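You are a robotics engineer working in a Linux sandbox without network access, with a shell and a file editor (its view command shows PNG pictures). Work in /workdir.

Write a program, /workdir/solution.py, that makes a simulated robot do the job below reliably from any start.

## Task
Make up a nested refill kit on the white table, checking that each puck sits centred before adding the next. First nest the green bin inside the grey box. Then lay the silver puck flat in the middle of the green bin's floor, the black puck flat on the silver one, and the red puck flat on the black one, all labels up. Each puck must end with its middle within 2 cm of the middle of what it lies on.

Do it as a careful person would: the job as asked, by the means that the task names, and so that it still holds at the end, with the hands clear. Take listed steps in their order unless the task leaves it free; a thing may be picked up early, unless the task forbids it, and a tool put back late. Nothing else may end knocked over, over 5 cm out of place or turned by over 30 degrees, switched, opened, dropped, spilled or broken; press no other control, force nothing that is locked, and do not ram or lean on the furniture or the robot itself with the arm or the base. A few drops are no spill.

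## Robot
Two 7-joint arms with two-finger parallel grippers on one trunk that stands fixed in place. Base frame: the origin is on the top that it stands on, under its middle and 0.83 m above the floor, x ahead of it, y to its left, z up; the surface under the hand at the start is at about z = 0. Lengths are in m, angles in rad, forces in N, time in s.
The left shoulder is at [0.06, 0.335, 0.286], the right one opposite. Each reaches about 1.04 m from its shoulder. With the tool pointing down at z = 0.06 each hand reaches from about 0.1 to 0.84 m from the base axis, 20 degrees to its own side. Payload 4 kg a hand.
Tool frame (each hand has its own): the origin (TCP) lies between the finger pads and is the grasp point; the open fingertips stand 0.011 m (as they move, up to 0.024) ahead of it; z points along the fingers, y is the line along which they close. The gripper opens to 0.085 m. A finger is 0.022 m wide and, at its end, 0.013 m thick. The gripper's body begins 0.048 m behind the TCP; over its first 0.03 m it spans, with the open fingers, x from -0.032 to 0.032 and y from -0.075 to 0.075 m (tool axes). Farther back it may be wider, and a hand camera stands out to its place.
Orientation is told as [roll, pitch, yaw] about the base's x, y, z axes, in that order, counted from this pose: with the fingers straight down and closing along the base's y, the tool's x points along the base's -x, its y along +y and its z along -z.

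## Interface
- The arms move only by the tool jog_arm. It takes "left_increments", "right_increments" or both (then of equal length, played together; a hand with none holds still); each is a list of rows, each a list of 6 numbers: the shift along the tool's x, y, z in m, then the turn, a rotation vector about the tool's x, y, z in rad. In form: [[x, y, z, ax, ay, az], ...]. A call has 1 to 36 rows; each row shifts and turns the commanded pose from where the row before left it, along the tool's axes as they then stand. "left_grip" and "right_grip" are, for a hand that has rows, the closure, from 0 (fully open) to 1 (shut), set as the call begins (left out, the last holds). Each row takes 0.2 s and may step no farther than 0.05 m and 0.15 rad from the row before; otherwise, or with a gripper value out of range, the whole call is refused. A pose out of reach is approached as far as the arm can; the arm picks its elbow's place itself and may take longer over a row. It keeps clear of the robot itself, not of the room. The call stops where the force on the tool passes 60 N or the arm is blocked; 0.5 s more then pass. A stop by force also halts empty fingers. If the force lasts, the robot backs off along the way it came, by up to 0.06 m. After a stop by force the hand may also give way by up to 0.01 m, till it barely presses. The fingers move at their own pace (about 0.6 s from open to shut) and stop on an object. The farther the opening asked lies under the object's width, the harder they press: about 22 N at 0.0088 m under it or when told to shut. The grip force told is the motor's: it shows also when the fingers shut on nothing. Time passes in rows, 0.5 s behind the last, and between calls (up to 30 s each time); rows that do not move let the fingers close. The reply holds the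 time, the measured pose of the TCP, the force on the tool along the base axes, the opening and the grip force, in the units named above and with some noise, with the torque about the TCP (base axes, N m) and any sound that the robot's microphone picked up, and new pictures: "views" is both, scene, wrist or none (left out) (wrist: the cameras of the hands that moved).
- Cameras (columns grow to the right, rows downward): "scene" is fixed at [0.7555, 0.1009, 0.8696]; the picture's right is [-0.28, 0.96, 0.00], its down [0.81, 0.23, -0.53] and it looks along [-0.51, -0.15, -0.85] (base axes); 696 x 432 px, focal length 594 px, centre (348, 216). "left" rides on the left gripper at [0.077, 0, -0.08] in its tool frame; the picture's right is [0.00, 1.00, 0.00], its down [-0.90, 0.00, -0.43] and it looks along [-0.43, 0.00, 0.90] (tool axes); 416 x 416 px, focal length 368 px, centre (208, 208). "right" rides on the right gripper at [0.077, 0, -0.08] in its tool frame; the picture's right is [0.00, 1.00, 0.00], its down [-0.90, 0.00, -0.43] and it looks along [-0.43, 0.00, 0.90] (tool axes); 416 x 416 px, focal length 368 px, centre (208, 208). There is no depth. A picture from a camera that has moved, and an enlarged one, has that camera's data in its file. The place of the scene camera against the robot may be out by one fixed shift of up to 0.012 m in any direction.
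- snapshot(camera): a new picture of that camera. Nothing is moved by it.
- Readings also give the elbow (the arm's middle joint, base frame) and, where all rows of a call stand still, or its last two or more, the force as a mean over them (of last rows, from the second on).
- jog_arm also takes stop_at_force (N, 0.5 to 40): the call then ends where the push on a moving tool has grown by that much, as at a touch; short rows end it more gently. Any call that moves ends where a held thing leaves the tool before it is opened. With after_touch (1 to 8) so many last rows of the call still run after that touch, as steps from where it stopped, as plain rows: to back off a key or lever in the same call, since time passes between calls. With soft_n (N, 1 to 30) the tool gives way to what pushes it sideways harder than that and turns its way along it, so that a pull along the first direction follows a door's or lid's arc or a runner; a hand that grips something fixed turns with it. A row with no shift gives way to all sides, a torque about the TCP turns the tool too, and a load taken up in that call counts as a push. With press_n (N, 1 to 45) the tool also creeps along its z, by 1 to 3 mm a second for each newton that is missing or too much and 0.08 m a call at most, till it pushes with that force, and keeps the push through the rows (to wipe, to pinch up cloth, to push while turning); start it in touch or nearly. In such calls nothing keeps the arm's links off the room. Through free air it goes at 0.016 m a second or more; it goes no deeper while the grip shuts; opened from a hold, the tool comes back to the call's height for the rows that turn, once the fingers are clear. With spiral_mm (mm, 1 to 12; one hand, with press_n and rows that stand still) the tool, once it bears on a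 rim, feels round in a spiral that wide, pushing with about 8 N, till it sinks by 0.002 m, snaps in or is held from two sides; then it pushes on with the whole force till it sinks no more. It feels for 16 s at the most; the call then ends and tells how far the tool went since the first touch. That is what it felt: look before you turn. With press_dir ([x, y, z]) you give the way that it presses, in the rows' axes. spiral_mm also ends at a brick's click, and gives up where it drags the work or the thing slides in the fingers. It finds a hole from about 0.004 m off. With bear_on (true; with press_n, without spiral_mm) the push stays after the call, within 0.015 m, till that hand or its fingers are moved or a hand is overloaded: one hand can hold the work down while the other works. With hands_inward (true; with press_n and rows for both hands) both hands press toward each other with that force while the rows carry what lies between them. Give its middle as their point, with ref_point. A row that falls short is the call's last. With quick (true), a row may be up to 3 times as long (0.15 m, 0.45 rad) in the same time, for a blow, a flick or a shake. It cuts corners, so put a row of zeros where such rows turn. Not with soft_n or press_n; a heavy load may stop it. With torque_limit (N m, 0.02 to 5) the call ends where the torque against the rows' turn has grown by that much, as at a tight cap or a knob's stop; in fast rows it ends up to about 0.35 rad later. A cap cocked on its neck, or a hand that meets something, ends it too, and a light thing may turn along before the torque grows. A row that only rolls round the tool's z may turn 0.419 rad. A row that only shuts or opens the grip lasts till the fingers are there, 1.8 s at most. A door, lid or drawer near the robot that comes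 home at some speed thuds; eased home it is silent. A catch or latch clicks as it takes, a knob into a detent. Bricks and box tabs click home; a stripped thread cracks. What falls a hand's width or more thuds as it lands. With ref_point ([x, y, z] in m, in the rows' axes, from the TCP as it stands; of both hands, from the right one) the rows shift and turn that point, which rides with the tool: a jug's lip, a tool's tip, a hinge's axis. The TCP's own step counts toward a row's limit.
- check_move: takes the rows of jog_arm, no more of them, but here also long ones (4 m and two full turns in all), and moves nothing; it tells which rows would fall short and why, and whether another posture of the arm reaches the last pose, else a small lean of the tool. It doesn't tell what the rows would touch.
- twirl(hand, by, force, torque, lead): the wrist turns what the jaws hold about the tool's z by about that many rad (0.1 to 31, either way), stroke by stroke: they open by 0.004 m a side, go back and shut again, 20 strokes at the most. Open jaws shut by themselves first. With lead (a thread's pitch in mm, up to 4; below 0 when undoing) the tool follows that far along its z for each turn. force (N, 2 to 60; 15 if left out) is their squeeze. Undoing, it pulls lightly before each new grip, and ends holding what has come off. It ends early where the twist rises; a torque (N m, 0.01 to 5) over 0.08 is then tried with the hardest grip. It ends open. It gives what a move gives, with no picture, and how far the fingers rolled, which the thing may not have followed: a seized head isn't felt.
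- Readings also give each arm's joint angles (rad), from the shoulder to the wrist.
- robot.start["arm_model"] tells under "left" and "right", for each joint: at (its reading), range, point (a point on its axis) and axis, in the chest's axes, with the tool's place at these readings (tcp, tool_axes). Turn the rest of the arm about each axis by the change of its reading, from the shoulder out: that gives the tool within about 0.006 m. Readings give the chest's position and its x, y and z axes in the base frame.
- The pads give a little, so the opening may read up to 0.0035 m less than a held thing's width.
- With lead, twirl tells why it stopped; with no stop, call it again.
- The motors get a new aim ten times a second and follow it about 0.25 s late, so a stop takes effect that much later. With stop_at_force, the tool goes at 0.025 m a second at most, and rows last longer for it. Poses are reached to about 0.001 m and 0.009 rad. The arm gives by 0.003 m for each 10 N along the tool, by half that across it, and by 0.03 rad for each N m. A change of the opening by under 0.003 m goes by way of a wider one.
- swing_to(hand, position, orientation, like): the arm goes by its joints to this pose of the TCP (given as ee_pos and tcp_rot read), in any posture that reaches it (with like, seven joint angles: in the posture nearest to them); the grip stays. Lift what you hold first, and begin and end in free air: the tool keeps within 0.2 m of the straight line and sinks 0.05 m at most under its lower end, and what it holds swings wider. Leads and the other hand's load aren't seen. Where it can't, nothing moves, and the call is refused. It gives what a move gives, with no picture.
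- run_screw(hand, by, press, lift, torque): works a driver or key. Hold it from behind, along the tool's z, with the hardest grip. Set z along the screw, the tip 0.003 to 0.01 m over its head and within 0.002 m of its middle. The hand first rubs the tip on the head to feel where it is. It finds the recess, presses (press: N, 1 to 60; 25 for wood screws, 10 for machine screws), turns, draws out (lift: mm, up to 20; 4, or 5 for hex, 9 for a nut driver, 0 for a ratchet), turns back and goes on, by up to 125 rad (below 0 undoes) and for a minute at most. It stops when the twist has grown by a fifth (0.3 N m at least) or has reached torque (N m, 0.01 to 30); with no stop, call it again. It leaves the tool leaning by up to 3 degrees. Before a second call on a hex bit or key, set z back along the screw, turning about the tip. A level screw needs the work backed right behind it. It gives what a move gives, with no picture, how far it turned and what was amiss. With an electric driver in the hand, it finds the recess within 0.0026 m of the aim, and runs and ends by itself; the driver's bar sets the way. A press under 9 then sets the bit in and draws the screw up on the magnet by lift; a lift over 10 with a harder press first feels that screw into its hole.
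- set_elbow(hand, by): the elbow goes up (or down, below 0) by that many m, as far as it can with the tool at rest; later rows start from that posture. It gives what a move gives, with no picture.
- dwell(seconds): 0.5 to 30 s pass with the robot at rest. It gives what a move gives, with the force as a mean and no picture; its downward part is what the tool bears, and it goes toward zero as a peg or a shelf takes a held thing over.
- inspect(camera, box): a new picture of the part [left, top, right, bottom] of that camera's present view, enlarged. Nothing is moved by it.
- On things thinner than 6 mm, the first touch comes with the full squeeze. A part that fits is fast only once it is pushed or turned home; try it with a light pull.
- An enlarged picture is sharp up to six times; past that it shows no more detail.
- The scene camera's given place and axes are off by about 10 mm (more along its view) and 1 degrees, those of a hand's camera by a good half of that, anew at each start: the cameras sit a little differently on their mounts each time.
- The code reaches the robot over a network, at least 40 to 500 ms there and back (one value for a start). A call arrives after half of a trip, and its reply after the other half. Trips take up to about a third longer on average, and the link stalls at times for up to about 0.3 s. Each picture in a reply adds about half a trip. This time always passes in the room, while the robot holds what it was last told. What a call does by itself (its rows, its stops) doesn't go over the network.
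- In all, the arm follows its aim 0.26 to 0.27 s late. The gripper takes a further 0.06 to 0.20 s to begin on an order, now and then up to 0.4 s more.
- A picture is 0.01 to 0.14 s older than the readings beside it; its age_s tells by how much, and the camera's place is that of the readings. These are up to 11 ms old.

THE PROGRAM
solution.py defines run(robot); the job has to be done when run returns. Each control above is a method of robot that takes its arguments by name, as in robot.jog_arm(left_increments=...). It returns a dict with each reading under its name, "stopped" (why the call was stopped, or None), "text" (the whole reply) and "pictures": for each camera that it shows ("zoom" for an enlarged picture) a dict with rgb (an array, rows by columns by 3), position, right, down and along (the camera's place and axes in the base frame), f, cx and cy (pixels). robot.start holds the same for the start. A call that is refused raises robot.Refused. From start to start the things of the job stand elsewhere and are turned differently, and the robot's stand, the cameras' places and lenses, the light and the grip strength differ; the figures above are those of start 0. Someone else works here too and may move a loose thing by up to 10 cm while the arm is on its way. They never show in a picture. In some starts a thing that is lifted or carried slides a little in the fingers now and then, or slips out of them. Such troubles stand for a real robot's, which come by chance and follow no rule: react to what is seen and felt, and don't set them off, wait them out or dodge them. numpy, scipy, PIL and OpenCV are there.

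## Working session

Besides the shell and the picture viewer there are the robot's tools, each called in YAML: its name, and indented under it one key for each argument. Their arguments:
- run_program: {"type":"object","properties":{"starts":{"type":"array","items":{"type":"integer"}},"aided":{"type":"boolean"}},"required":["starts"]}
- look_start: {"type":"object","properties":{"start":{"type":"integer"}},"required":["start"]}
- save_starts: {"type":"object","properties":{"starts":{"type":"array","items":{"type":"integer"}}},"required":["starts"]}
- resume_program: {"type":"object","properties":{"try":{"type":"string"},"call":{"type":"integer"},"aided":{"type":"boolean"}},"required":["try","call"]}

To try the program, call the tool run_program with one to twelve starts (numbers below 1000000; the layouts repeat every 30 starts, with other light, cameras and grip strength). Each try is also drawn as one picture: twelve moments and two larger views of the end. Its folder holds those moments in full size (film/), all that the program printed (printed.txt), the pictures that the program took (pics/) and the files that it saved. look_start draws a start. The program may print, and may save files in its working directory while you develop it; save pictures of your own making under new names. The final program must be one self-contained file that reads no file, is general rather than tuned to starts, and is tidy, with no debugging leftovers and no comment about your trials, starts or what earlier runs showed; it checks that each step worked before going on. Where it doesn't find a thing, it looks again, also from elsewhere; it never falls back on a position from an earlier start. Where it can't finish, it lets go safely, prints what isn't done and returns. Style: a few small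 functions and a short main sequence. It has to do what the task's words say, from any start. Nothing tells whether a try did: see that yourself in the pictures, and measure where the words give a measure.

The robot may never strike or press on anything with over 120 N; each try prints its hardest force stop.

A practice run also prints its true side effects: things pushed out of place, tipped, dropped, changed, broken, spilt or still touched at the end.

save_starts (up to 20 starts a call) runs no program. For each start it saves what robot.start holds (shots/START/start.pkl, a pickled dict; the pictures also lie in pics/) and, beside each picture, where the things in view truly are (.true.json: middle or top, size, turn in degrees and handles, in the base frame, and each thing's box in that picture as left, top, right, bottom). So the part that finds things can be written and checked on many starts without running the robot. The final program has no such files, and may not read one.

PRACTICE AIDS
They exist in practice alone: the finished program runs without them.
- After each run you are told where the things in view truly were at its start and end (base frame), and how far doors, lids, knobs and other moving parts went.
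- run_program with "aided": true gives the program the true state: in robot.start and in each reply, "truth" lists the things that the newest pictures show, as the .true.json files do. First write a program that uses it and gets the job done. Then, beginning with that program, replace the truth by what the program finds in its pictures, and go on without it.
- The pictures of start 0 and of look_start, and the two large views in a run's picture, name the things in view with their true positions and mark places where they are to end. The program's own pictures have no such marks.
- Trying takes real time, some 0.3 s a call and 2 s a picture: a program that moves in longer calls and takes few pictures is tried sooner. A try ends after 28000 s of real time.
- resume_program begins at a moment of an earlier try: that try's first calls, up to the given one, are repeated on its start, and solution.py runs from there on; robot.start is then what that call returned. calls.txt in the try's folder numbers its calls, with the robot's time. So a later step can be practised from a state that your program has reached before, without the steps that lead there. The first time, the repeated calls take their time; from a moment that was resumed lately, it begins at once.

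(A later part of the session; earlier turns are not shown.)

```bash
cd /workdir && ls && wc -l src/* && cat build.sh && cat src/a_base.py src/b_arm.py
```

```text
build.sh
dev
pics
runs
shots
solution.py
src
src_aided
start0
  104 src/a_base.py
  111 src/b_arm.py
  113 src/c_clear.py
  260 src/d_find.py
  222 src/d_see.py
   37 src/d_truth.py
  495 src/e_job.py
 1342 total
#!/bin/bash
cd /workdir; cat src/a_base.py src/b_arm.py src/c_clear.py src/d_see.py src/d_find.py src/e_job.py "$@" > solution.py; python3 -m pyflakes solution.py 2>/dev/null; python3 -c "import ast;ast.parse(open('solution.py').read())"; wc solution.py
"""Nest the green bin in the grey box, then stack the silver, black and red pucks in the bin.

Poses are 4x4 matrices in the base frame; most functions take whole arrays of them.
"""
from collections import Counter, namedtuple
from itertools import dropwhile, product

import cv2
import numpy as np
from scipy import ndimage, special
from scipy.spatial import ConvexHull
from scipy.spatial.transform import Rotation

PUCKS = ("silver", "black", "red")
BASES = {"bin": "box", "silver": "bin", "black": "silver", "red": "black"}  # what goes on what, in this order
THINGS = ("binder", "box", *BASES)  # the tall blue binder is only to be kept clear of
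PUCK_R, PUCK_H = 0.019, 0.019
BOX_FLOOR, BIN_FLOOR, BIN_H = 0.004, 0.003, 0.072
STACK_SHIFT = 0.009  # toward the bin's low front, so that the knuckles clear its back wall
OPEN = 0.085
TURNS = np.radians(np.arange(0, 360, 12))
LEANS = np.arange(-32, 33, 8)
MAP_STEP = 0.005
HIGH = 0.40  # above everything on the table
LOW = 0.07  # the last look is taken from this far above a grasp
TOUCH, RUB = 4, 2.5  # N
CLEAR_MOVE = 0.01  # more than a sighting from a poor place is off
MOST_STEPS = 80
PATIENCE = 6  # how often the same trouble may come
DOWN = np.diag([-1.0, 1, -1, 1])  # the tool's axes at orientation [0, 0, 0]

# The TCP's height when passing, how far the thing may sag in the fingers, and the grip's widths before, on and off it.
Handling = namedtuple("Handling", "hover sag openings held release")
HANDLING = {"bin": Handling(0.18, 0.03, (0.04,), (0.0005, 0.02), 0.024)}
HANDLING.update(dict.fromkeys(PUCKS, Handling(0.15, 0.012, (0.066, 0.052, 0.046), (0.015, 0.044), 0.045)))


class Trouble(Exception):
    """A step did not work out."""


# ---------------------------------------------------------------- geometry

def pose(x=0.0, y=0.0, z=0.0, yaw=0.0, pitch=0.0):
    x, y, z, yaw, pitch = np.broadcast_arrays(x, y, z, yaw, pitch)
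    out = np.tile(np.eye(4), x.shape + (1, 1))
    turn = Rotation.from_euler("ZY", np.stack([yaw.ravel(), pitch.ravel()], -1))
    out[..., :3, :3] = turn.as_matrix().reshape(x.shape + (3, 3))
    out[..., :3, 3] = np.stack([x, y, z], -1)
    return out


NOWHERE = pose(9, 9, -1)


def grid(*ranges):
    """Poses for all combinations of x, y, z, yaw and pitch."""
    return pose(*np.meshgrid(*ranges, indexing="ij")).reshape(-1, 4, 4)


def place(frames, points):
    """Points given in these frames, in the base frame."""
    return points @ np.swapaxes(frames[..., :3, :3], -1, -2) + frames[..., None, :3, 3]


def raised(frames, by):
    return pose(z=by) @ frames


def step(a, b):
    """Shift and rotation vector from pose a to pose b, in a's axes."""
    change = np.linalg.inv(a) @ b
    return np.r_[change[:3, 3], Rotation.from_matrix(change[:3, :3]).as_rotvec()]


def gap(a, b):
    """Level distance between poses."""
    return np.linalg.norm(a[..., :2, 3] - b[..., :2, 3], axis=-1)


def unlike(a, b):
    """A distance between poses that counts their turn too."""
    return np.linalg.norm(a[..., :3, 3] - b[..., :3, 3], axis=-1) + 0.04 * np.linalg.norm(a[..., :3, :3] - b[..., :3, :3], axis=(-1, -2))


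def heading(frame):
    return np.arctan2(frame[1, 0], frame[0, 0])


def label_up(frame):
    """1 for a puck that lies label up, 0 on its edge, -1 label down."""
    return round(frame[2, 2])


def line(a, b, stride=0.03, turn=0.13):
    """Poses along the straight way from a to b, without a itself."""
    whole = step(a, b)
    count = int(max(np.linalg.norm(whole[:3]) / stride, np.linalg.norm(whole[3:]) / turn)) + 1
    parts = np.arange(1, count + 1)[:, None] / count * whole
    out = np.tile(np.eye(4), (count, 1, 1))
    out[:, :3, :3], out[:, :3, 3] = Rotation.from_rotvec(parts[:, 3:]).as_matrix(), parts[:, :3]
    return a @ out


# ---------------------------------------------------------------- arms

class Arm:
    """One arm: its kinematics, its newest readings and the pose that it was last told."""

    def __init__(self, robot, name):
        model, chest = robot.start["arm_model"][name], np.array(robot.start["chest position"])
        self.robot, self.name, self.side = robot, name, 1 if name == "left" else -1
        self.zero, self.limits = np.array(model["at"]), np.array(model["range"])
        self.points, self.axes = model["point"] + chest, np.array(model["axis"])
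        self.axes /= np.linalg.norm(self.axes, axis=1, keepdims=True)
        self.twists = np.zeros((7, 4, 4))
        self.twists[:, :3, :3] = np.cross(np.eye(3), self.axes[:, None])
        self.twists[:, :3, 3] = np.cross(self.points, self.axes)
        self.tool = pose(*(model["tcp"] + chest))
        self.tool[:3, :3] = np.transpose(model["tool_axes"])
        self.base = pose(*self.points[0, :2])
        self.bearings, self.rest = ((-1.9, 1.9), 1.0) if name == "left" else ((-0.5, 1.9), -0.2)
        self.read(robot.start)
        self.aim = self.at

    def read(self, reply):
        self.at = pose(*reply[self.name + "_ee_pos"])
        self.at[:3, :3] = Rotation.from_euler("xyz", reply[self.name + "_tcp_rot"]).as_matrix() @ DOWN[:3, :3]
        self.joints = np.array(reply[self.name + "_joint angles"])
        self.width = reply[self.name + "_width"]

    def forward(self, joints):
        """Tool poses, and the point and axis of each joint, for rows of joint angles."""
        frames, points, axes = np.tile(np.eye(4), (len(joints), 1, 1)), [], []
        for twist, point, axis, angle in zip(self.twists, self.points, self.axes, (joints - self.zero).T):
            points.append(frames[:, :3, :3] @ point + frames[:, :3, 3])
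            axes.append(frames[:, :3, :3] @ axis)
            angle = angle[:, None, None]
            frames = frames @ (np.eye(4) + np.sin(angle) * twist + (1 - np.cos(angle)) * (twist @ twist))
        return frames @ self.tool, np.stack(points, 1), np.stack(axes, 1)

    def inverse(self, tools):
        """Elbow-up joint angles for tool poses, and their room to the limits (below 0: out of reach)."""
        wrist = tools[:, :3, 3] - 0.31 * tools[:, :3, 2] - self.points[0]
        joints = np.tile([0, 0.4, 0, 1.7, 0, 1.0, 0], (len(tools), 1))
        joints[:, 0] = np.arctan2(wrist[:, 1], wrist[:, 0]) * np.sign(self.axes[0, 2])
        for count in range(20):
            now, points, axes = self.forward(joints)
            turn = Rotation.from_matrix(tools[:, :3, :3] @ now[:, :3, :3].transpose(0, 2, 1)).as_rotvec()
            error = np.c_[tools[:, :3, 3] - now[:, :3, 3], turn]
            if count == 0:
                joints[:, 6] = np.sum(turn * axes[:, 6], 1)
                continue
            rates = np.concatenate([np.cross(axes, now[:, None, :3, 3] - points), axes], 2)
            rates[:, 2] = 0
            change = (rates @ np.linalg.solve(rates.transpose(0, 2, 1) @ rates + 1e-4 * np.eye(6), error[..., None]))[..., 0]
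            joints += change / np.maximum(1, np.abs(change).max(1, keepdims=True) / 0.4)
        joints = (joints + np.pi) % (2 * np.pi) - np.pi
        spare = np.array([[0.3, 0.1, 0, 0.3, 1.4, 0.1, 0.2], [0.3, 0.1, 0, 0.07, 1.4, 0.1, 0.2]])
        room = np.minimum(joints - self.limits[:, 0] - spare[0], self.limits[:, 1] - spare[1] - joints).min(1)
        return joints, np.where(np.abs(error).max(1) < 1e-3, room, -1)

    def jog(self, path, width=None, touch=None):
        """Follow a path of poses; with touch, up to a push of so many N. Tells whether that push came."""
        options = {} if width is None else {self.name + "_grip": float(1 - width / OPEN)}
        if touch:
            options["stop_at_force"] = touch
        for first in range(0, len(path), 36):
            part = np.concatenate([self.aim[None], path[first:first + 36]])
            rows = [step(a, b).tolist() for a, b in zip(part, part[1:])]
            reply = self.robot.jog_arm(**{self.name + "_increments": rows}, **options)
            self.read(reply)
            self.aim = part[-1]
            miss = np.abs(step(self.at, self.aim))
            if reply["stopped"] or miss[:3].max() > 0.008 or miss[3:].max() > 0.04:
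                self.aim = self.at
                if touch and "as much as was asked" in (reply["stopped"] or ""):
                    return True
                raise Trouble(reply["stopped"] or f"the {self.name} hand fell short")
        return False

    def move(self, goal, touch=None, stride=0.03):
        return self.jog(line(self.aim, goal, stride), touch=touch)

    def rub(self, shift, force):
        """Go by this level shift while pressing down."""
        axes, count = self.aim[:3, :3], int(np.linalg.norm(shift) / 0.004) + 1
        rows = [[0.0] * 6] * 4 + [[*(np.r_[shift, 0] @ axes / count).tolist(), 0, 0, 0]] * count
        self.read(self.robot.jog_arm(**{self.name + "_increments": rows}, press_n=force, press_dir=(-axes[2]).tolist()))
        self.aim = self.at

    def grip(self, width):
        try:
            self.jog(self.aim[None], width)
        except Trouble:  # the news of a slip can cut the first call short
            self.jog(self.aim[None], width)

    def lift_elbow(self):
        if abs(self.joints[2]) > 0.5:
            self.read(self.robot.set_elbow(hand=self.name, by=0.2))

    def swing(self, goal):
        """Go by the joints into the elbow-up posture at this pose."""
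        angles = Rotation.from_matrix((goal @ DOWN)[:3, :3]).as_euler("xyz")
        try:
            reply = self.robot.swing_to(hand=self.name, position=goal[:3, 3].tolist(), orientation=angles.tolist(),
                                        like=self.inverse(goal[None])[0][0].tolist())
        except self.robot.Refused as refusal:
            raise Trouble(str(refusal)) from refusal
        self.read(reply)
        self.aim = self.at if reply["stopped"] else goal
        if reply["stopped"]:
            raise Trouble(reply["stopped"])
```

```bash
cd /workdir && cat src/e_job.py
```

```text
# ---------------------------------------------------------------- planning

Plan = namedtuple("Plan", "cost arm pick put grasp width")
Load = namedtuple("Load", "arm name grasp origin")
ASLANT = grid(0, 0, 0.25, TURNS, np.radians((0, 16))) @ DOWN @ pose(0.02)  # tool poses for a close look
STEEP = grid(0, 0, 0.3, TURNS, np.radians((16, 24))) @ DOWN @ pose(-0.077, 0, 0.08)  # the camera straight above


class Cell:
    """The robot and what it knows of the table."""

    def __init__(self, robot):
        self.robot, self.eyes = robot, Eyes(robot)
        self.arms = [Arm(robot, "left"), Arm(robot, "right")]
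        self.things, self.unsure, self.laid = dict.fromkeys(THINGS, NOWHERE), set(), set()
        self.load, self.tried, self.troubles = None, [], Counter()

    def other(self, arm):
        return self.arms[arm is self.arms[0]]

    def solids(self, arm, without=None):
        """All that this arm has to keep off, with the other arm at rest."""
        other = self.other(arm)
        tool, points, _ = other.forward(other.inverse(lookout_pose(other, other.rest)[None])[0])
        chain = [other.base[:3, 3], *points[0, [1, 3, 5]], tool[0, :3, 3]]
        found = MAST + [rod(*link) for link in zip(chain, chain[1:], (0.07, 0.08, 0.08, 0.11))]
        return found + [solid for name, frame in self.things.items() if name != without for solid in solids_of(name, frame)]

    def look(self, arm, names, least_move=0.0, merits=None):
        """Take a picture (without an arm, by the scene camera) and note those things that it shows better than the merits."""
        view, merits = self.eyes.view(arm, self.load), {} if merits is None else merits
        for name in names:
            frame, merit = find(view, self.things, name, name in self.unsure)
            if merit > merits.get(name, 1):
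                merits[name], known = merit, self.things[name]
                if not expected(frame, known) or gap(frame, known) >= least_move:
                    self.note(name, frame)
        return merits

    def note(self, name, frame):
        """Keep a thing's pose; where the bin has moved, the pucks in it have gone along."""
        before = self.things[name]
        if name == "bin" and gap(before, frame) >= CLEAR_MOVE:
            for puck in PUCKS:
                if puck in self.laid and gap(self.things[puck], before) < 0.05:
                    self.things[puck] = frame @ np.linalg.inv(before) @ self.things[puck]
        self.things[name] = frame
        self.unsure.discard(name)

    def doubt(self, name, why):
        self.unsure.add(name)
        return Trouble(f"the {name} {why}")


def lookout_pose(arm, bearing):
    """High and close to the shoulder, the camera looking out."""
    return arm.base @ pose(yaw=bearing) @ pose(0.17, 0, HIGH + 0.03, 0.4 * arm.side) @ DOWN


def hovering(name, tool):
    return raised(tool, HANDLING[name].hover - tool[2, 3])


def puck_grasps(*pitches):
    """Tool poses on a flat puck, leaning about the closing line, the fingertips just off the ground."""
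    pitches = np.radians(pitches)
    lean = np.abs(pitches)
    pinch = 0.003 + 0.002 * np.sin(lean)
    into = (PUCK_H / 2 + pinch - 0.0035 - 0.011 * np.sin(lean)) / np.cos(lean)
    return pose(z=pinch, pitch=pitches) @ pose(z=tip_reach(2 * PUCK_R) - np.maximum(into, 0.002)) @ DOWN


def bin_grasps():
    """Tool poses on the bin's back wall and side walls."""
    walls = [(0.059, 0, np.pi / 2, 0.024), (0.004, 0.0498, 0, 0.012), (0.004, -0.0498, 0, 0.012)]
    return np.array([pose(x, y, BIN_H - 0.008, yaw + flip, pitch) @ pose(z=tip_reach(0.008) + 0.008 - depth) @ DOWN
                     for (x, y, yaw, depth), flip, pitch in product(walls, (0, np.pi), np.radians(LEANS))])


def reach_costs(cell, arm, name, tools, width):
    """Joint angles at these tool poses, and what speaks against each: little room, clutter, lean, turning, earlier failures."""
    joints, cost = column_cost(arm, tools, width, cell.solids(arm, name), HANDLING[name].hover)
    balls = hand_balls(width)
    centres = place(tools, balls[:, :3])
    cost += 3 * np.max(cell.eyes.clutter_near(centres, 0.005) * (centres[..., 2] - balls[:, 3] < 0.036), -1)
    cost += 1.8 * np.arccos(np.clip(-tools[..., 2, 2], -1, 1)) ** 2 + 0.08 * np.abs(joints - arm.joints).max(-1)
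    return joints, cost + sum(2.0 * (unlike(tools, tool) < 0.03) for tool in cell.tried)


def way(cell, arm, start, goal, name=None, grasp=None):
    """A path for the open hand, or for the hand that holds the named thing with this grasp."""
    balls = np.r_[hand_balls(HANDLING[name].release), load_balls(name, grasp)] if name else hand_balls(OPEN)
    return route(arm, start, goal, balls, cell.solids(arm, name))


def best_plan(cell, name, grasps, goals, arms):
    """The cheapest way for one of the arms to take the thing with one of the grasps and set it on one of the goals, or None."""
    frame, plans, puts = cell.things[name], [], goals[:, None] @ grasps
    picks = (frame @ pose(yaw=TURNS if name in PUCKS and label_up(frame) else [0]))[:, None] @ grasps
    thinner = (2 * PUCK_R - PUCK_H) * np.abs(grasps[0, 2, 1])  # where the fingers close on a puck's faces
    for arm in arms if len(goals) else ():
        put_joints, put_cost = reach_costs(cell, arm, name, puts, HANDLING[name].release)
        for narrower, width in enumerate(HANDLING[name].openings - thinner):
            joints, cost = reach_costs(cell, arm, name, picks, width)
            cost += 0.4 * narrower + 6 * np.abs(grasps[:, 1, 3])
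            total = cost[:, None] + put_cost + 0.08 * np.abs(joints[:, None] - put_joints).max(-1)
            for index in np.argsort(total, axis=None)[:5]:
                start, goal, grasp = np.unravel_index(index, total.shape)
                plans.append(Plan(total.flat[index], arm, picks[start, grasp], puts[goal, grasp], grasps[grasp], width))
    for plan in sorted((plan for plan in plans if plan.cost < np.inf), key=lambda plan: plan.cost):
        above = hovering(name, plan.pick)
        if way(cell, plan.arm, above, hovering(name, plan.put), name, plan.grasp) is not None and (
                lined_up(plan.arm.aim, above) or way(cell, plan.arm, plan.arm.aim, above) is not None):
            return plan
    return None


def goals_of(cell, name):
    """The poses in which the thing lies as asked."""
    under = cell.things[BASES[name]]
    if name == "bin":
        return under @ grid(0, 0, BOX_FLOOR, (np.pi / 2, -np.pi / 2), 0)
    if name == "silver":
        return under @ grid(-STACK_SHIFT, 0, BIN_FLOOR + PUCK_H / 2, TURNS, 0)
    return raised(grid(*under[:3, 3], heading(cell.things["bin"]) + TURNS, 0), PUCK_H)


def free_spots(cell, name):
    """A few bare places near the thing, within easy reach of the arm that serves the box."""
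    spots = grid(np.arange(0.12, 0.56, 0.02), np.arange(-0.45, 0.75, 0.02), 0.0, 0, 0)
    box, reach = cell.things["box"], 0.09 if name == "bin" else 0.06
    server = min(cell.arms, key=lambda arm: abs(gap(arm.base, box) - 0.42))
    room = np.min([distance(solid, spots[:, :3, 3] + (0, 0, 0.01)) for solid in cell.solids(server, name)], 0)
    spots = spots[(room > reach) & (np.abs(gap(spots, server.base) - 0.45) < 0.16) & (gap(spots, box) > 0.15)]
    return peaks(lambda some: 2 - gap(some, cell.things[name]) - 30 * cell.eyes.clutter_near(some[:, :3, 3], reach / 3), spots, 8, 0.05)


def moves_for(cell, name):
    """Ways to bring the thing on, the most direct first: grasps, and stopovers on the table (None: where it belongs)."""
    def stopovers(z, pitch):
        return (spots[:, None] @ grid(0, 0, z, TURNS[::2], pitch)).reshape(-1, 4, 4)

    spots, flat = free_spots(cell, name), puck_grasps(*LEANS)
    if name == "bin":
        return [(bin_grasps(), None), (bin_grasps(), stopovers(0, 0))]
    if label_up(cell.things[name]) > 0:
        return [(flat, None), (flat, stopovers(PUCK_H / 2, 0))]
    on_edge, tipping = stopovers(PUCK_R, np.pi / 2), puck_grasps(-40)  # a puck is turned over by two quarter turns
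    if len(on_edge):
        costs = [reach_costs(cell, arm, name, on_edge @ tipping, HANDLING[name].openings[0])[1] for arm in cell.arms]
        on_edge = on_edge[np.min(costs, 0) < 2.5]
    if label_up(cell.things[name]) < 0:
        return [(DOWN @ puck_grasps(50), on_edge), (DOWN @ flat, stopovers(PUCK_H / 2, np.pi))]
    by_faces, by_rim = (pose(pitch=-np.pi / 2) @ grid(0, 0, z, (yaw, yaw + np.pi), 0)[:, None] @ flat
                        for z, yaw in ((0.006, np.pi / 2), (0, 0)))
    return [(tipping, stopovers(PUCK_H / 2, 0)), (np.concatenate(by_faces), on_edge), (np.concatenate(by_rim), on_edge)]


def sits(cell, name):
    """Whether the thing was set down and then seen to lie centred on what it belongs on."""
    if name not in cell.laid or cell.unsure & {name, BASES[name]}:
        return False
    frame, under = cell.things[name], cell.things[BASES[name]]
    if name == "bin":
        return inside(frame, under, (-0.04, -0.055))
    goal = goals_of(cell, name)[0]
    return label_up(frame) > 0 and abs((frame - goal)[2, 3]) < 0.01 and gap(frame, goal) < 0.011 and gap(frame, under) < 0.016


def in_box(cell, names):
    """Those of the things that are in the box or were lost near it, the highest first."""
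    box = cell.things["box"]
    names = [name for name in names if inside(cell.things[name], box, 0.1 * (name in cell.unsure))]
    return sorted(names, key=lambda name: -cell.things[name][2, 3])


def in_bin(cell, name):
    return name not in cell.unsure and gap(cell.things[name], cell.things["bin"]) < 0.055


def undone(cell):
    """The things from the first one on that does not sit."""
    return list(dropwhile(lambda name: sits(cell, name), BASES))


# ---------------------------------------------------------------- moving and searching

def lined_up(a, b):
    return gap(a, b) < 0.015 and np.abs(step(a, b)[3:]).max() < 0.25


def travel(cell, arm, goal):
    if lined_up(arm.aim, goal):
        arm.move(goal)
        return
    path = way(cell, arm, arm.aim, goal, *(cell.load[1:3] if cell.load else ()))
    if path is None:
        raise Trouble(f"there is no clear way for the {arm.name} hand")
    arm.jog(paced(path))
    arm.lift_elbow()


def go_to_lookout(cell, arm, bearing=None):
    goal = lookout_pose(arm, arm.rest if bearing is None else bearing)
    if arm.aim[2, 3] < HIGH - 0.01:
        x, y = (arm.aim - arm.base)[:2, 3]
        travel(cell, arm, raised(lookout_pose(arm, np.clip(np.arctan2(y, x), *arm.bearings)), -0.02))
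    if np.abs(step(arm.aim, goal)).max() > 0.01:
        arm.swing(goal)


def survey(cell):
    """Raise both hands, look over the whole table and keep the best sighting of each thing."""
    (left, right), merits = cell.arms, {}
    for arm in cell.arms:
        arm.jog(line(arm.aim, raised(arm.aim, HIGH + 0.01 - arm.aim[2, 3])), HANDLING["red"].openings[0])
    for arm, bearing in ((right, 0.7), (right, None), (left, -0.6), (left, 0.2), (left, None)):
        go_to_lookout(cell, arm, bearing)
        cell.look(arm, THINGS, merits=merits)


def cheapest(cell, tools, costs):
    """The arm and the tool pose of the least of these costs; the other arm gets out of the way."""
    arm = cell.arms[np.min(costs, 1).argmin()]
    go_to_lookout(cell, cell.other(arm))
    return arm, tools[np.min(costs, 0).argmin()]


def look_closely(cell, frame, names, viewpoints):
    """Look for these things from one of these tool poses over this place."""
    tools = pose(*frame[:2, 3]) @ viewpoints
    costs = [reach_costs(cell, arm, "bin", tools, OPEN)[1] + gap(arm.aim, frame) for arm in cell.arms]
    if np.min(costs) < np.inf:
        arm, tool = cheapest(cell, tools, costs)
        travel(cell, arm, tool)
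        cell.look(arm, names)


def search(cell, name):
    """Look where the thing was, into the bin, from the lookouts and by the scene camera. Tells whether it was found."""
    last, names = cell.things[name], [name] if name in PUCKS else ("box", "bin")
    look_closely(cell, last, names, ASLANT)
    if name in PUCKS and name in cell.unsure:
        look_closely(cell, cell.things["bin"], names, STEEP)
    views = [(arm, bearing) for arm in cell.arms for bearing in np.linspace(*arm.bearings, 6)]
    for arm, bearing in sorted(views, key=lambda view: gap(lookout_pose(*view) @ pose(-0.17), last)) + [(None, None)]:
        if name not in cell.unsure:
            break
        for each in sorted(cell.arms, key=lambda each: each is arm):
            go_to_lookout(cell, each, bearing if each is arm else None)
        if cell.look(arm, [name]):
            cell.unsure.add(name)  # a sighting from afar has to hold from close by
            attempt(look_closely, cell, cell.things[name], names, ASLANT)
        if name in cell.unsure:
            cell.things[name] = last
    return name not in cell.unsure


# ---------------------------------------------------------------- picking and placing

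def has_moved(cell, arm, name, by=CLEAR_MOVE):
    """Look from a poor place: only a clear move of the thing is noted."""
    before = cell.things[name]
    cell.look(arm, [name], by)
    return cell.things[name] is not before


def approach(cell, arm, name, tool, aim, landmark):
    """Come down over the pose that aim() gives from its own look, till the landmark stays where it was seen."""
    for _ in range(5):
        travel(cell, arm, hovering(name, tool))
        tool = aim()
        if lined_up(hovering(name, tool), arm.aim):
            arm.move(raised(tool, LOW))
            if not landmark or not has_moved(cell, arm, landmark):
                return tool
    raise Trouble(f"the {arm.name} hand could not line up")


def holding(cell):
    low, high = HANDLING[cell.load.name].held
    return low < cell.load.arm.width < high


def check_hold(cell):
    if not holding(cell):
        raise Trouble(f"the {cell.load.name} is not in the fingers")


def pick(cell, name, plan, replan):
    def aim():
        nonlocal plan
        if not cell.look(arm, [name]):
            cell.tried.append(plan.pick)
            raise cell.doubt(name, "is not where it was")
        plan = replan([arm]) if label_up(cell.things[name]) == side_up else None
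        if not plan:
            raise Trouble(f"the {name} cannot be taken as planned")
        if abs(arm.width - plan.width) > 0.004:
            arm.grip(plan.width)
        return plan.pick

    arm, side_up = plan.arm, label_up(cell.things[name])
    tool = approach(cell, arm, name, plan.pick, aim, name)
    cell.tried.append(tool)
    if arm.move(tool, touch=TOUCH):
        if arm.at[2, 3] > tool[2, 3] + 0.006:
            raise cell.doubt(name, "is not clear for the fingers")
        arm.move(raised(arm.at, 0.002))
    if name == "bin" and has_moved(cell, arm, name):
        raise Trouble("the bin was moved")
    cell.load = Load(arm, name, plan.grasp, tool)
    cell.unsure.add(name)
    cell.laid.discard(name)
    arm.grip(0)
    check_hold(cell)
    arm.move(hovering(name, tool), stride=0.02)


def check_base(cell, arm, name):
    """With the thing in hand, see where its base is now, and that all that was laid before still sits."""
    if name == "bin":
        has_moved(cell, arm, "box", 0.02)
    elif "bin" not in cell.look(arm, sorted({"bin", BASES[name]}), 0 if name == "silver" else CLEAR_MOVE):
        raise cell.doubt("bin", "is not where it was")
    elif undone(cell)[0] != name:
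        raise cell.doubt(undone(cell)[0], "no longer sits")


def set_down(cell, stopovers):
    """Lower the load where it belongs, or on one of the stopovers, till it bears there, and let go."""
    def best_tool():
        check_hold(cell)
        tools = (goals_of(cell, name) if stopovers is None else stopovers) @ grasp
        cost = reach_costs(cell, arm, name, tools, HANDLING[name].release)[1]
        if cost.min() == np.inf:
            raise Trouble(f"there is no room to set the {name} down")
        return tools[cost.argmin()]

    def aim():
        if stopovers is None:
            check_base(cell, arm, name)
        return best_tool()

    arm, name, grasp, _ = cell.load
    tool = approach(cell, arm, name, best_tool(), aim, "bin" if name in PUCKS and stopovers is None else None)
    if not arm.move(raised(tool, -0.009), touch=TOUCH) or arm.at[2, 3] > tool[2, 3] + HANDLING[name].sag:
        cell.tried.append(tool)
        raise cell.doubt(BASES[name], f"did not take the {name} at the right height")
    release(cell, tool)


def release(cell, tool):
    arm, name, grasp, _ = cell.load
    cell.things[name], cell.load = tool @ np.linalg.inv(grasp), None
    cell.laid.add(name)
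    arm.grip(HANDLING[name].release)
    arm.move(hovering(name, arm.aim))
    cell.look(arm, [name])


def transfer(cell, name, aside=False):
    """Carry the thing to where it belongs, or else to a stopover on its way there. Tells whether a hand could."""
    def plan_for(arms):
        return best_plan(cell, name, grasps, goals_of(cell, name) if stopovers is None else stopovers, arms)

    for grasps, stopovers in moves_for(cell, name):
        plan = None if aside and stopovers is None else plan_for(cell.arms)
        if plan:
            go_to_lookout(cell, cell.other(plan.arm))
            pick(cell, name, plan, plan_for)
            set_down(cell, stopovers)
            cell.tried.clear()
            cell.unsure |= {"box"} if name == "bin" else set()
            return True
    return False


def drag(cell, name, goals):
    """Press the shut fingertips on a puck and draw it toward the nearest goal. On its edge it rolls only a little way."""
    frame = cell.things[name]
    shift = (min(goals, key=lambda goal: gap(goal, frame), default=frame) - frame)[:2, 3]
    shift *= 0.06 / max(np.linalg.norm(shift), 0.06)
    touch, leans = (*np.clip(shift, -0.006, 0.006), PUCK_H / 2), LEANS
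    if not label_up(frame):
        across, along = shift @ frame[:2, 1:3]
        shift = frame[:2, 1:3] @ (np.clip(2 * across, -0.022, 0.022), along)
        touch, leans = (*frame[:2, 2] * np.clip(along, -0.007, 0.007), PUCK_R), [0]
    tips = pose(pitch=np.radians(leans)) @ pose(-0.009 * np.sign(leans), 0, tip_reach(0)) @ DOWN
    tools = (grid(*frame[:3, 3] + touch, TURNS, 0)[:, None] @ tips).reshape(-1, 4, 4)
    costs = [reach_costs(cell, arm, name, np.array([tools, pose(*shift) @ tools]), 0)[1].sum(0) for arm in cell.arms]
    if np.min(costs) < np.inf and np.linalg.norm(shift) > 0.004:
        arm, tool = cheapest(cell, tools, costs)
        travel(cell, arm, hovering(name, tool))
        arm.jog(line(arm.aim, raised(tool, LOW)), 0)
        cell.unsure |= {name, "bin"}
        if arm.move(raised(tool, -0.009), touch=TOUCH) and arm.at[2, 3] < tool[2, 3] + 0.008:
            arm.rub(shift, RUB)
            cell.things[name] = pose(*shift) @ frame
        arm.move(hovering(name, arm.aim))
        arm.grip(HANDLING[name].openings[0])


def unpack(cell, name):
    """Lay aside one of the things that are in the box with this puck, the bin last. Tells whether a hand could."""
    others = in_box(cell, set(PUCKS) - {name}) or ([] if in_bin(cell, name) else in_box(cell, ["bin"]))
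    return any(transfer(cell, other, aside=True) for other in others)


def make_room(cell, name):
    """Drag a puck that no hand can take into the open. In the bin, one goes to the stack's place and the others to corners."""
    if not in_bin(cell, name):
        drag(cell, name, [cell.things["box"]] if in_box(cell, [name]) else free_spots(cell, name))
        return
    spot, corners = goals_of(cell, "silver")[0], cell.things["bin"] @ grid((-0.03, 0.032), (-0.027, 0.027), 0, 0, 0)
    first, *others = sorted(in_box(cell, PUCKS) or [name], key=lambda puck: max(gap(cell.things[puck], spot), 0.02))
    for puck in others:
        if gap(cell.things[puck], cell.things[first]) > PUCK_R:
            drag(cell, puck, corners)
    drag(cell, first, [spot])


def free_hands(cell):
    """After trouble: put back what is still held, and raise the open hands."""
    cell.robot.dwell(seconds=1.0)
    if cell.load:
        arm, name, _, origin = cell.load
        arm.grip(0)
        if holding(cell):
            travel(cell, arm, hovering(name, origin))
            arm.move(raised(origin, -0.009), touch=TOUCH)
            release(cell, origin)
        else:
            cell.load = None
            cell.things[name] = pose(*(arm.at - origin)[:2, 3]) @ cell.things[name]  # it fell under the hand
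            arm.grip(HANDLING[name].release)
    for arm in cell.arms:
        if arm.aim[2, 3] < HANDLING["bin"].hover:
            arm.move(hovering("bin", arm.aim))


# ---------------------------------------------------------------- the job

def next_step(cell):
    """Bring the first thing that does not sit one step on; a puck that lies in the box too early is laid aside."""
    name, strays = undone(cell)[0], in_box(cell, set(undone(cell)) - {"bin"})
    missing = [needed for needed in ("box", BASES[name], name, *strays) if needed in cell.unsure]
    aside = bool(set(strays) - {name})
    name = missing[0] if missing else strays[0] if aside else name
    if search(cell, name) if missing else transfer(cell, name, aside):
        return
    if name in strays and unpack(cell, name):
        return
    if name in PUCKS and not missing:
        make_room(cell, name)
    raise cell.doubt(name, "cannot be found" if missing else "was out of the fingers' reach")


def attempt(action, cell, *arguments):
    """Run an action; tells whether it went without trouble."""
    try:
        action(cell, *arguments)
    except (Trouble, cell.robot.Refused) as trouble:
        print("Trouble:", trouble)
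        cell.troubles[str(trouble)] += 1
        return False
    return True


def withdraw(cell):
    for arm in cell.arms:
        go_to_lookout(cell, arm)


def report(cell):
    for name, base in BASES.items():
        if name in undone(cell):
            print(f"NOT DONE: the {name} does not sit on the {base}.")
        else:
            print(f"The {name} sits on the {base}, {1000 * gap(cell.things[name], cell.things[base]):.0f} mm off its middle.")


def run(robot):
    cell = Cell(robot)
    fine = any(attempt(survey, cell) for _ in range(3))
    cell.unsure = {name for name in BASES if cell.things[name] is NOWHERE} | {"box"}  # the box needs a close look
    for _ in range(MOST_STEPS):
        if undone(cell) and max(cell.troubles.values(), default=0) < PATIENCE:
            fine = attempt(next_step if fine else free_hands, cell)
    if not fine:
        attempt(free_hands, cell)
    attempt(withdraw, cell)
    report(cell)
```

```bash
cd /workdir && cat src/c_clear.py src/d_see.py
```

```text
# ---------------------------------------------------------------- clearance

Solid = namedtuple("Solid", "frame half radius")  # a box with these half sizes, grown round its z by the radius

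WALLS = {  # middle and half sizes, in the thing's own frame
    "box": [((s * 0.0665, 0, 0.03), (0.0035, 0.1, 0.03)) for s in (-1, 1)]
    + [((0, s * 0.0965, 0.03), (0.07, 0.0035, 0.03)) for s in (-1, 1)],
    "bin": [((-0.002, s * 0.0498, 0.036), (0.058, 0.0015, 0.036)) for s in (-1, 1)]
    + [((0.054, 0, 0.036), (0.0013, 0.05, 0.035)), ((0.059, 0, 0.063), (0.0063, 0.05, 0.008)),
       ((-0.058, 0, 0.018), (0.007, 0.05, 0.018))],
    "binder": [((0, 0, 0.165), (0.155, 0.051, 0.165))],
}


def rod(a, b, radius):
    a, along = np.array(a), np.subtract(b, a)
    frame = pose(*(a + along / 2), np.arctan2(along[1], along[0]), np.arctan2(np.hypot(*along[:2]), along[2]))
    return Solid(frame, (0, 0, np.linalg.norm(along) / 2), radius)


MAST = [rod((0, 0, 0), (0, 0, 0.09), 0.054), rod((0, 0, 0.1), (-0.2, 0, 1.0), 0.026),
        Solid(pose(-0.022, 0, 0.1), (0.094, 0.025, 0.022), 0.005)]


def solids_of(name, frame):
    if name in PUCKS:
        return [Solid(frame, (0, 0, PUCK_H / 2), PUCK_R)]
    return [Solid(frame @ pose(*middle), half, 0) for middle, half in WALLS[name]]


def tip_reach(width):
    """How far the fingertips stand ahead of the TCP at this opening."""
    return np.sqrt(0.0575 ** 2 - (width / 2 - 0.0057) ** 2) - 0.0333


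def hand_balls(width):
    """Balls (x, y, z, radius in the tool frame) that cover the fingers, the hand and its cameras."""
    finger = [(0.0065, 0.004), (0.0065, 0.012), (0.0075, 0.022), (0.008, 0.032), (0.016, 0.041), (0.023, 0.042), (0.029, 0.042)]
    balls = [(x, s * (width / 2 + out), tip_reach(width) - up, 0.0065)
             for s in (-1, 1) for out, up in finger for x in ((-0.005, 0.005) if up < 0.03 else (-0.008, 0.008))]
    balls += [(0, s * y, z, r) for s in (-1, 1)
              for y, z, r in ((0.062, -0.064, 0.014), (0.06, -0.085, 0.016), (0.035, -0.07, 0.022))]
    balls += [(0, 0, z, 0.046) for z in np.linspace(-0.105, -0.31, 6)]
    balls += [(-0.042, 0, -0.092, 0.022), (0.077, 0, -0.097, 0.022), (0.06, 0.025, -0.15, 0.03), (0.06, -0.025, -0.15, 0.03)]
    return np.array(balls)


def load_balls(name, grasp):
    """Balls that cover a thing held with this grasp (the tool's pose in the thing's frame)."""
    points, radius = (np.array(list(product(np.linspace(-0.055, 0.055, 5), np.linspace(-0.04, 0.04, 4), (0.012, 0.06)))), 0.012) \
        if name == "bin" else (np.zeros((1, 3)), PUCK_R)
    return np.c_[place(np.linalg.inv(grasp), points), np.full(len(points), radius)]


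def distance(solid, points):
    """How far points lie outside the solid."""
    x, y, z = np.moveaxis(np.maximum(np.abs((points - solid.frame[:3, 3]) @ solid.frame[:3, :3]) - solid.half, 0), -1, 0)
    return np.hypot(np.maximum(np.hypot(x, y) - solid.radius, 0), z)


def clearances(arm, joints, balls, solids):
    """For each row of joint angles, the room between the arm and each solid, its own foot and the table."""
    tools, points, _ = arm.forward(joints)
    share = np.linspace(0, 1, 6)[:, None]
    links = [points[:, None, 3] + share * part * (points[:, None, end] - points[:, None, 3]) for end, part in ((5, 0.9), (1, 0.5))]
    hand = place(tools, balls[:, :3])
    centres, radii = np.concatenate([hand, *links], 1), np.r_[balls[:, 3], np.full(12, 0.05)]
    rooms = [distance(solid, centres) - radii for solid in solids]
    rooms.append(distance(rod(arm.base[:3, 3], arm.points[1], 0.062), hand) - balls[:, 3])
    rooms.append((hand[..., 2] - balls[:, 3] - 0.005)[:, balls[:, 2] < -0.05])
    return np.stack([room.min(1) for room in rooms], 1)


def column_cost(arm, tools, width, solids, top):
    """Joint angles at these tool poses, and the cost of going straight down to each from the height top."""
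    shape, tools = tools.shape[:-2], tools.reshape(-1, 4, 4)
    joints, cost = np.zeros((len(tools), 7)), np.zeros(len(tools))
    balls = np.r_[hand_balls(width), [(0, s * 0.3 * width, 0, 0.009) for s in (-1, 1)]]  # no wall between the fingers either
    for share in (0, 1, 0.12, 0.25, 0.4, 0.6):
        alive = np.flatnonzero(np.isfinite(cost))
        if len(alive):
            angles, spare = arm.inverse(raised(tools[alive], share * np.maximum(top - tools[alive, 2, 3], 0)))
            if share == 0:
                joints[alive] = angles
            rooms = np.c_[clearances(arm, angles, balls, solids), 0.08 * spare + 0.005 * np.sign(spare)]
            good = (rooms.min(1) > 0) & (np.abs(angles - joints[alive]).max(1) < 1.5)
            cost[alive] = np.where(good, np.maximum(cost[alive], np.exp(-rooms / 0.008).sum(1)), np.inf)
    return joints.reshape(shape + (7,)), cost.reshape(shape)


def route(arm, start, goal, balls, solids):
    """A clear path between tool poses: straight up, across by the joints, straight down. None if there is none."""
    best, best_cost, share = None, np.inf, 0.5 - 0.5 * np.cos(np.linspace(0, np.pi, 25))[:, None]
    for height in (0.15, 0.21, 0.3, HIGH, HIGH + 0.07):
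        ends = np.array([raised(end, max(0, height - end[2, 3])) for end in (start, goal)])
        (first, last), spare = arm.inverse(ends)
        for lead in (1, 0.4, 2.5) if spare.min() > -0.06 else ():
            joints = first + share ** np.r_[lead, np.ones(5), lead] * (last - first)
            rooms = clearances(arm, joints, balls, solids)
            cost = np.exp(-rooms / 0.025).sum(1).max() + height + 0.1 * (lead != 1)
            if cost < best_cost and np.all(rooms > np.minimum(rooms[0] - 0.001, 0)):
                best, best_cost = np.array([start, *arm.forward(joints)[0][:-1], ends[1], goal]), cost
    return best


def paced(corners):
    """Poses along a path through these corners, as far apart as a row may step, and closer at its ends."""
    fine = np.concatenate([corners[:1], *(line(a, b, 0.003, 0.01) for a, b in zip(corners, corners[1:]))])
    steps = np.array([step(a, b) for a, b in zip(fine, fine[1:])])
    done = np.cumsum(np.maximum(np.linalg.norm(steps[:, :3], axis=1) / 0.044, np.linalg.norm(steps[:, 3:], axis=1) / 0.132))
    marks = np.linspace(0, done[-1], int(done[-1]) + 2)
    marks = np.r_[marks[1] / 3, marks[1:-1], marks[-1] - marks[1] / 3, marks[-1]]
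    return fine[1:][np.searchsorted(done, marks)]


# ---------------------------------------------------------------- shapes

def block(xs, ys, zs):
    return np.array(list(product(xs, ys, zs)))


def ring(radius, z, count=20):
    angles = 2 * np.pi * np.arange(count) / count
    return np.c_[radius * np.cos(angles), radius * np.sin(angles), np.full(count, z)]


def rounded(x, y, z):
    return np.r_[block((-x, x), (0.005 - y, y - 0.005), [z]), block((0.005 - x, x - 0.005), (-y, y), [z])]


def bin_parts():
    """The corners of the bin's body, its two side walls and its back lip."""
    side = ((-0.052, 0), (0.0554, 0), (0.0554, BIN_H), (-0.065, 0.036), (-0.051, BIN_H))
    spans = ((side[:4], (-0.051, 0.051)), (side, (0.048, 0.051)), (side, (-0.048, -0.051)))
    parts = [np.array([(x, y, z) for x, z in profile for y in ys]) for profile, ys in spans]
    return parts + [block((0.055, 0.065), (-0.047, 0.047), (0.057, 0.0705))]


def finger_parts(width):
    """Convex parts that cover the fingers with some margin."""
    tip, half = tip_reach(width), width / 2
    sizes = ((0.0125, half - 0.0015, half + 0.009, -0.001, 0.04), (0.01, half, half + 0.016, 0.008, 0.04),
             (0.014, half, half + 0.04, 0.038, 0.06), (0.02, 0, half + 0.01, 0.055, 0.06))
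    return [block((-x, x), (s * inner, s * outer), (tip - front, tip - back))
            for s in (-1, 1) for x, inner, outer, front, back in sizes]


Edges = namedtuple("Edges", "points tangents faces lengths")


def edges_of(corners, spacing=0.02):
    """Short pieces of a convex part's edges, each with the two faces that meet in it."""
    hull, pieces = ConvexHull(corners), []
    for face, corner in product(range(len(hull.simplices)), range(3)):
        faces = hull.equations[[face, hull.neighbors[face, corner]], :3]
        if face < hull.neighbors[face, corner] and faces[0] @ faces[1] < 0.999:
            a, b = hull.points[np.delete(hull.simplices[face], corner)]
            length, tangent = np.linalg.norm(b - a), np.cross(*faces)
            count = int(length / spacing) + 1
            pieces += [(a + (b - a) * (i + 0.5) / count, tangent / np.linalg.norm(tangent), faces, length / count)
                       for i in range(count)]
    return Edges(*(np.array(column, np.float32) for column in zip(*pieces)))


def pad_edges(width):
    """The edges of the finger pads near their tips."""
    tip = tip_reach(width) - 0.0015
    pads = [block((-0.011, 0.011), (s * width / 2, s * (width / 2 + 0.0075)), (tip - 0.037, tip)) for s in (-1, 1)]
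    edges = Edges(*map(np.concatenate, zip(*(edges_of(pad, 0.005) for pad in pads))))
    return Edges(*(column[edges.points[:, 2] > tip - 0.02] for column in edges))


BIN_PARTS, BINDER_PARTS = bin_parts(), [block((-0.1425, 0.1425), (-0.039, 0.039), (0, 0.318))]
PUCK_CORNERS = np.r_[ring(PUCK_R, PUCK_H / 2), ring(PUCK_R, -PUCK_H / 2)]
PUCK_EDGES, BOX_EDGES = edges_of(PUCK_CORNERS), edges_of(np.r_[rounded(0.065, 0.0955, 0), rounded(0.07, 0.1, 0.06)])
FACE = np.array([point for point in block(*[np.linspace(-0.015, 0.015, 13)] * 2, [PUCK_H / 2]) if np.hypot(*point[:2]) < 0.0165])


# ---------------------------------------------------------------- pictures

def table_points(spacing):
    return np.stack(np.meshgrid(np.arange(-0.1, 0.76, spacing), np.arange(-0.75, 1.1, spacing), 0), -1)[:, :, 0]


class View:
    """A picture, white-balanced, and its camera."""

    def __init__(self, picture):
        rgb = cv2.GaussianBlur(picture["rgb"].astype(np.float32), (0, 0), 0.7)
        pale = rgb[rgb.min(2) > np.maximum(0.7 * rgb.max(2), 90)]
        white = np.median(pale, 0) if len(pale) > 5000 else np.ones(3, np.float32)
        self.rgb = rgb * white.mean() / white
        self.colour, self.shade = np.log(self.rgb + 25), np.log(self.rgb.mean(2) + 25)
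        self.table_shade = np.percentile(self.shade, 80)
        self.frame = pose(*picture["position"])
        self.frame[:3, :3] = np.transpose([picture[axis] for axis in ("right", "down", "along")])
        self.focus, self.centre = np.float32(picture["f"]), np.float32([picture["cx"], picture["cy"]]) - 0.5
        self.scale = self.focus / max(self.frame[2, 3] - 0.02, 0.1)  # pixels per m on the table
        self.paper = cv2.GaussianBlur(self.rgb.min(2), (0, 0), np.sqrt(max((0.0014 * self.scale) ** 2 - 1, 0.01)))
        self.hidden = np.zeros(self.shade.shape, bool)

    def pixels(self, frames, points):
        seen = place(np.float32(np.linalg.inv(self.frame) @ frames), np.float32(points))
        return self.centre + self.focus * seen[..., :2] / np.maximum(seen[..., 2:], 0.005)

    def sample(self, image, frames, points, border=cv2.BORDER_CONSTANT):
        """The image's values at these points of each frame; NaN outside of the picture."""
        return cv2.remap(np.float32(image), self.pixels(frames, points), None, cv2.INTER_LINEAR, None, border, (np.nan,) * 4)

    def silhouettes(self, frames, parts, margin=0):
        """For each frame, a mask of the pixels that these convex parts cover."""
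        for corners in zip(*(np.int32(16 * (self.pixels(frames, part) + margin)) for part in parts)):
            mask = np.zeros(np.add(self.shade.shape, 2 * margin), np.uint8)
            for part in corners:
                cv2.fillConvexPoly(mask, cv2.convexHull(part), 1, shift=4)
            yield mask

    def mask(self, frame, parts, margin=0):
        return next(self.silhouettes(frame[None], parts, margin)) > 0

    def tint(self, channel, least):
        """From 0 to 1, how clearly each pixel is red, green or blue."""
        own, rest = self.rgb[..., channel], np.delete(self.rgb, channel, 2).max(2)
        return np.clip(((own - rest) / (own + 20) - least) / 0.1, 0, 1)

    def cluttered(self):
        """The pixels that show something else than the bare table."""
        sharp = cv2.morphologyEx(self.colour, cv2.MORPH_GRADIENT, np.ones((3, 3))).max(2) > 0.15
        return sharp | (np.ptp(self.colour, axis=2) > 0.3) | (self.shade < max(self.table_shade - 0.8, 4.5))

    def places(self, z, spacing, wanted):
        """Poses at this height over the table that show where the mask is set."""
        points = table_points(spacing)
        return pose(*points[self.sample(wanted, pose(z=z)[None], points) > 0][:, :2].T, z)


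# ---------------------------------------------------------------- fitting

def slides(size):
    return grid((0, -size, size), (0, -size, size), 0, 0, 0)


def shifts(size):
    return grid(*[(0, -size, size)] * 3, 0, 0)


def swivels(size):
    return np.concatenate([pose(pivot, yaw=[-14 * size, 14 * size]) @ pose(-pivot) for pivot in (-0.14, 0, 0.14)])


def level_moves(size):
    return np.concatenate([slides(size), swivels(size)])


def edge_moves(size):
    """Level moves in the frame of a puck that stands on its edge."""
    return pose(pitch=-np.pi / 2) @ np.concatenate([slides(size), pose(yaw=[-60 * size, 60 * size])]) @ pose(pitch=np.pi / 2)


def climb(score, frames, size, moves, finest=0.0003):
    """Improve each of the poses by ever smaller moves. Gives the poses, the best first, and their scores."""
    frames, values = frames.copy(), np.zeros(len(frames))
    while size > finest:
        moving = np.arange(len(frames))
        for _ in range(8):
            if len(moving):
                tried = frames[moving, None] @ moves(size)
                scores = score(tried.reshape(-1, 4, 4), size).reshape(len(moving), -1)
                frames[moving], values[moving] = tried[np.arange(len(moving)), scores.argmax(1)], scores.max(1)
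                moving = moving[scores.argmax(1) > 0]
        size /= 2
    return frames[np.argsort(-values)], -np.sort(-values)


def in_parts(function, frames):
    """The function's values for any number of poses."""
    return np.concatenate([np.zeros(0), *(function(frames[first:first + 1000]) for first in range(0, len(frames), 1000))])


def peaks(function, frames, count, apart):
    """The poses with the highest values above 0 that do not lie close together."""
    chosen, values = [], np.nan_to_num(in_parts(function, frames))
    while len(chosen) < count and values.max(initial=0) > 0:
        chosen.append(frames[values.argmax()])
        values = np.where(unlike(frames, chosen[-1]) < apart, 0, values)
    return np.reshape(chosen, (-1, 4, 4))


def darker(across):
    """Rules for an edge. They are given the image at so many steps outward of it."""
    return 1.3 * np.tanh(np.maximum(across(1) - across(-1), 0) / 0.3) - 0.3


def different(across):
    return 1.5 * np.tanh(np.abs(across(1) - across(-1)).max(-1) / 0.1) - 0.5


def crisp(across):
    inner, middle, outer = np.abs(np.diff([across(steps) for steps in (-3.5, -1.2, 1.2, 3.5)], axis=0)).max(-1)
    return np.tanh((middle - np.maximum(inner, outer)) / 0.06)


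def bare_outside(across):
    return 1 - np.maximum(across(2), across(3))


def match(view, image, edges, rule, frames, reach):
    """For each pose of a part: the length of its outline that the image bears out, that is in view, and in all."""
    rays = edges.points - np.float32(np.linalg.inv(frames) @ view.frame[:, 3])[:, None, :3]
    front = [np.sum(rays * edges.faces[:, face], -1) < 0 for face in (0, 1)]
    side = np.float32(front[1]) - front[0]
    if rule in (different, crisp):  # sharp edges count also where they are not part of the outline
        side += front[0] & front[1] & (np.sum(edges.faces[:, 0] * edges.faces[:, 1], 1) < 0.5)
    across = np.cross(edges.tangents, rays)
    span, depth = np.linalg.norm(across, axis=-1), np.linalg.norm(rays, axis=-1)
    outward = across * (side * np.maximum(reach, 1.2 * depth / view.focus) / (span + 1e-9))[..., None]
    agreement = rule(lambda steps: view.sample(image, frames, edges.points + steps * outward))
    lengths = np.abs(side) * edges.lengths * span / depth
    return np.nansum(lengths * agreement, 1), np.sum(lengths * np.isfinite(agreement), 1), lengths.sum(1)


def edge_share(view, edges, frames, reach, rule=different, image=None):
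    """The share of a part's edges for which the rule holds, by default that they show as a change of colour."""
    found, _, whole = match(view, view.colour if image is None else image, edges, rule, frames, reach)
    return found / whole


def camera_shift(sightings):
    """How far a hand's camera sits off its told place, along the tool's axes, by where its pictures show the pads."""
    def score(frames, reach=0.0015):
        return np.mean([edge_share(view, pads, tool @ frames, reach) for view, tool, pads in sightings], 0)

    seeds = peaks(score, grid(*[np.linspace(-0.021, 0.021, 15)] * 3, 0, 0), 20, 0.001)
    frames, values = climb(score, seeds, 0.0016, shifts)
    return -frames[0, :3, 3] if values.max(initial=0) > 0.6 else np.zeros(3)
```

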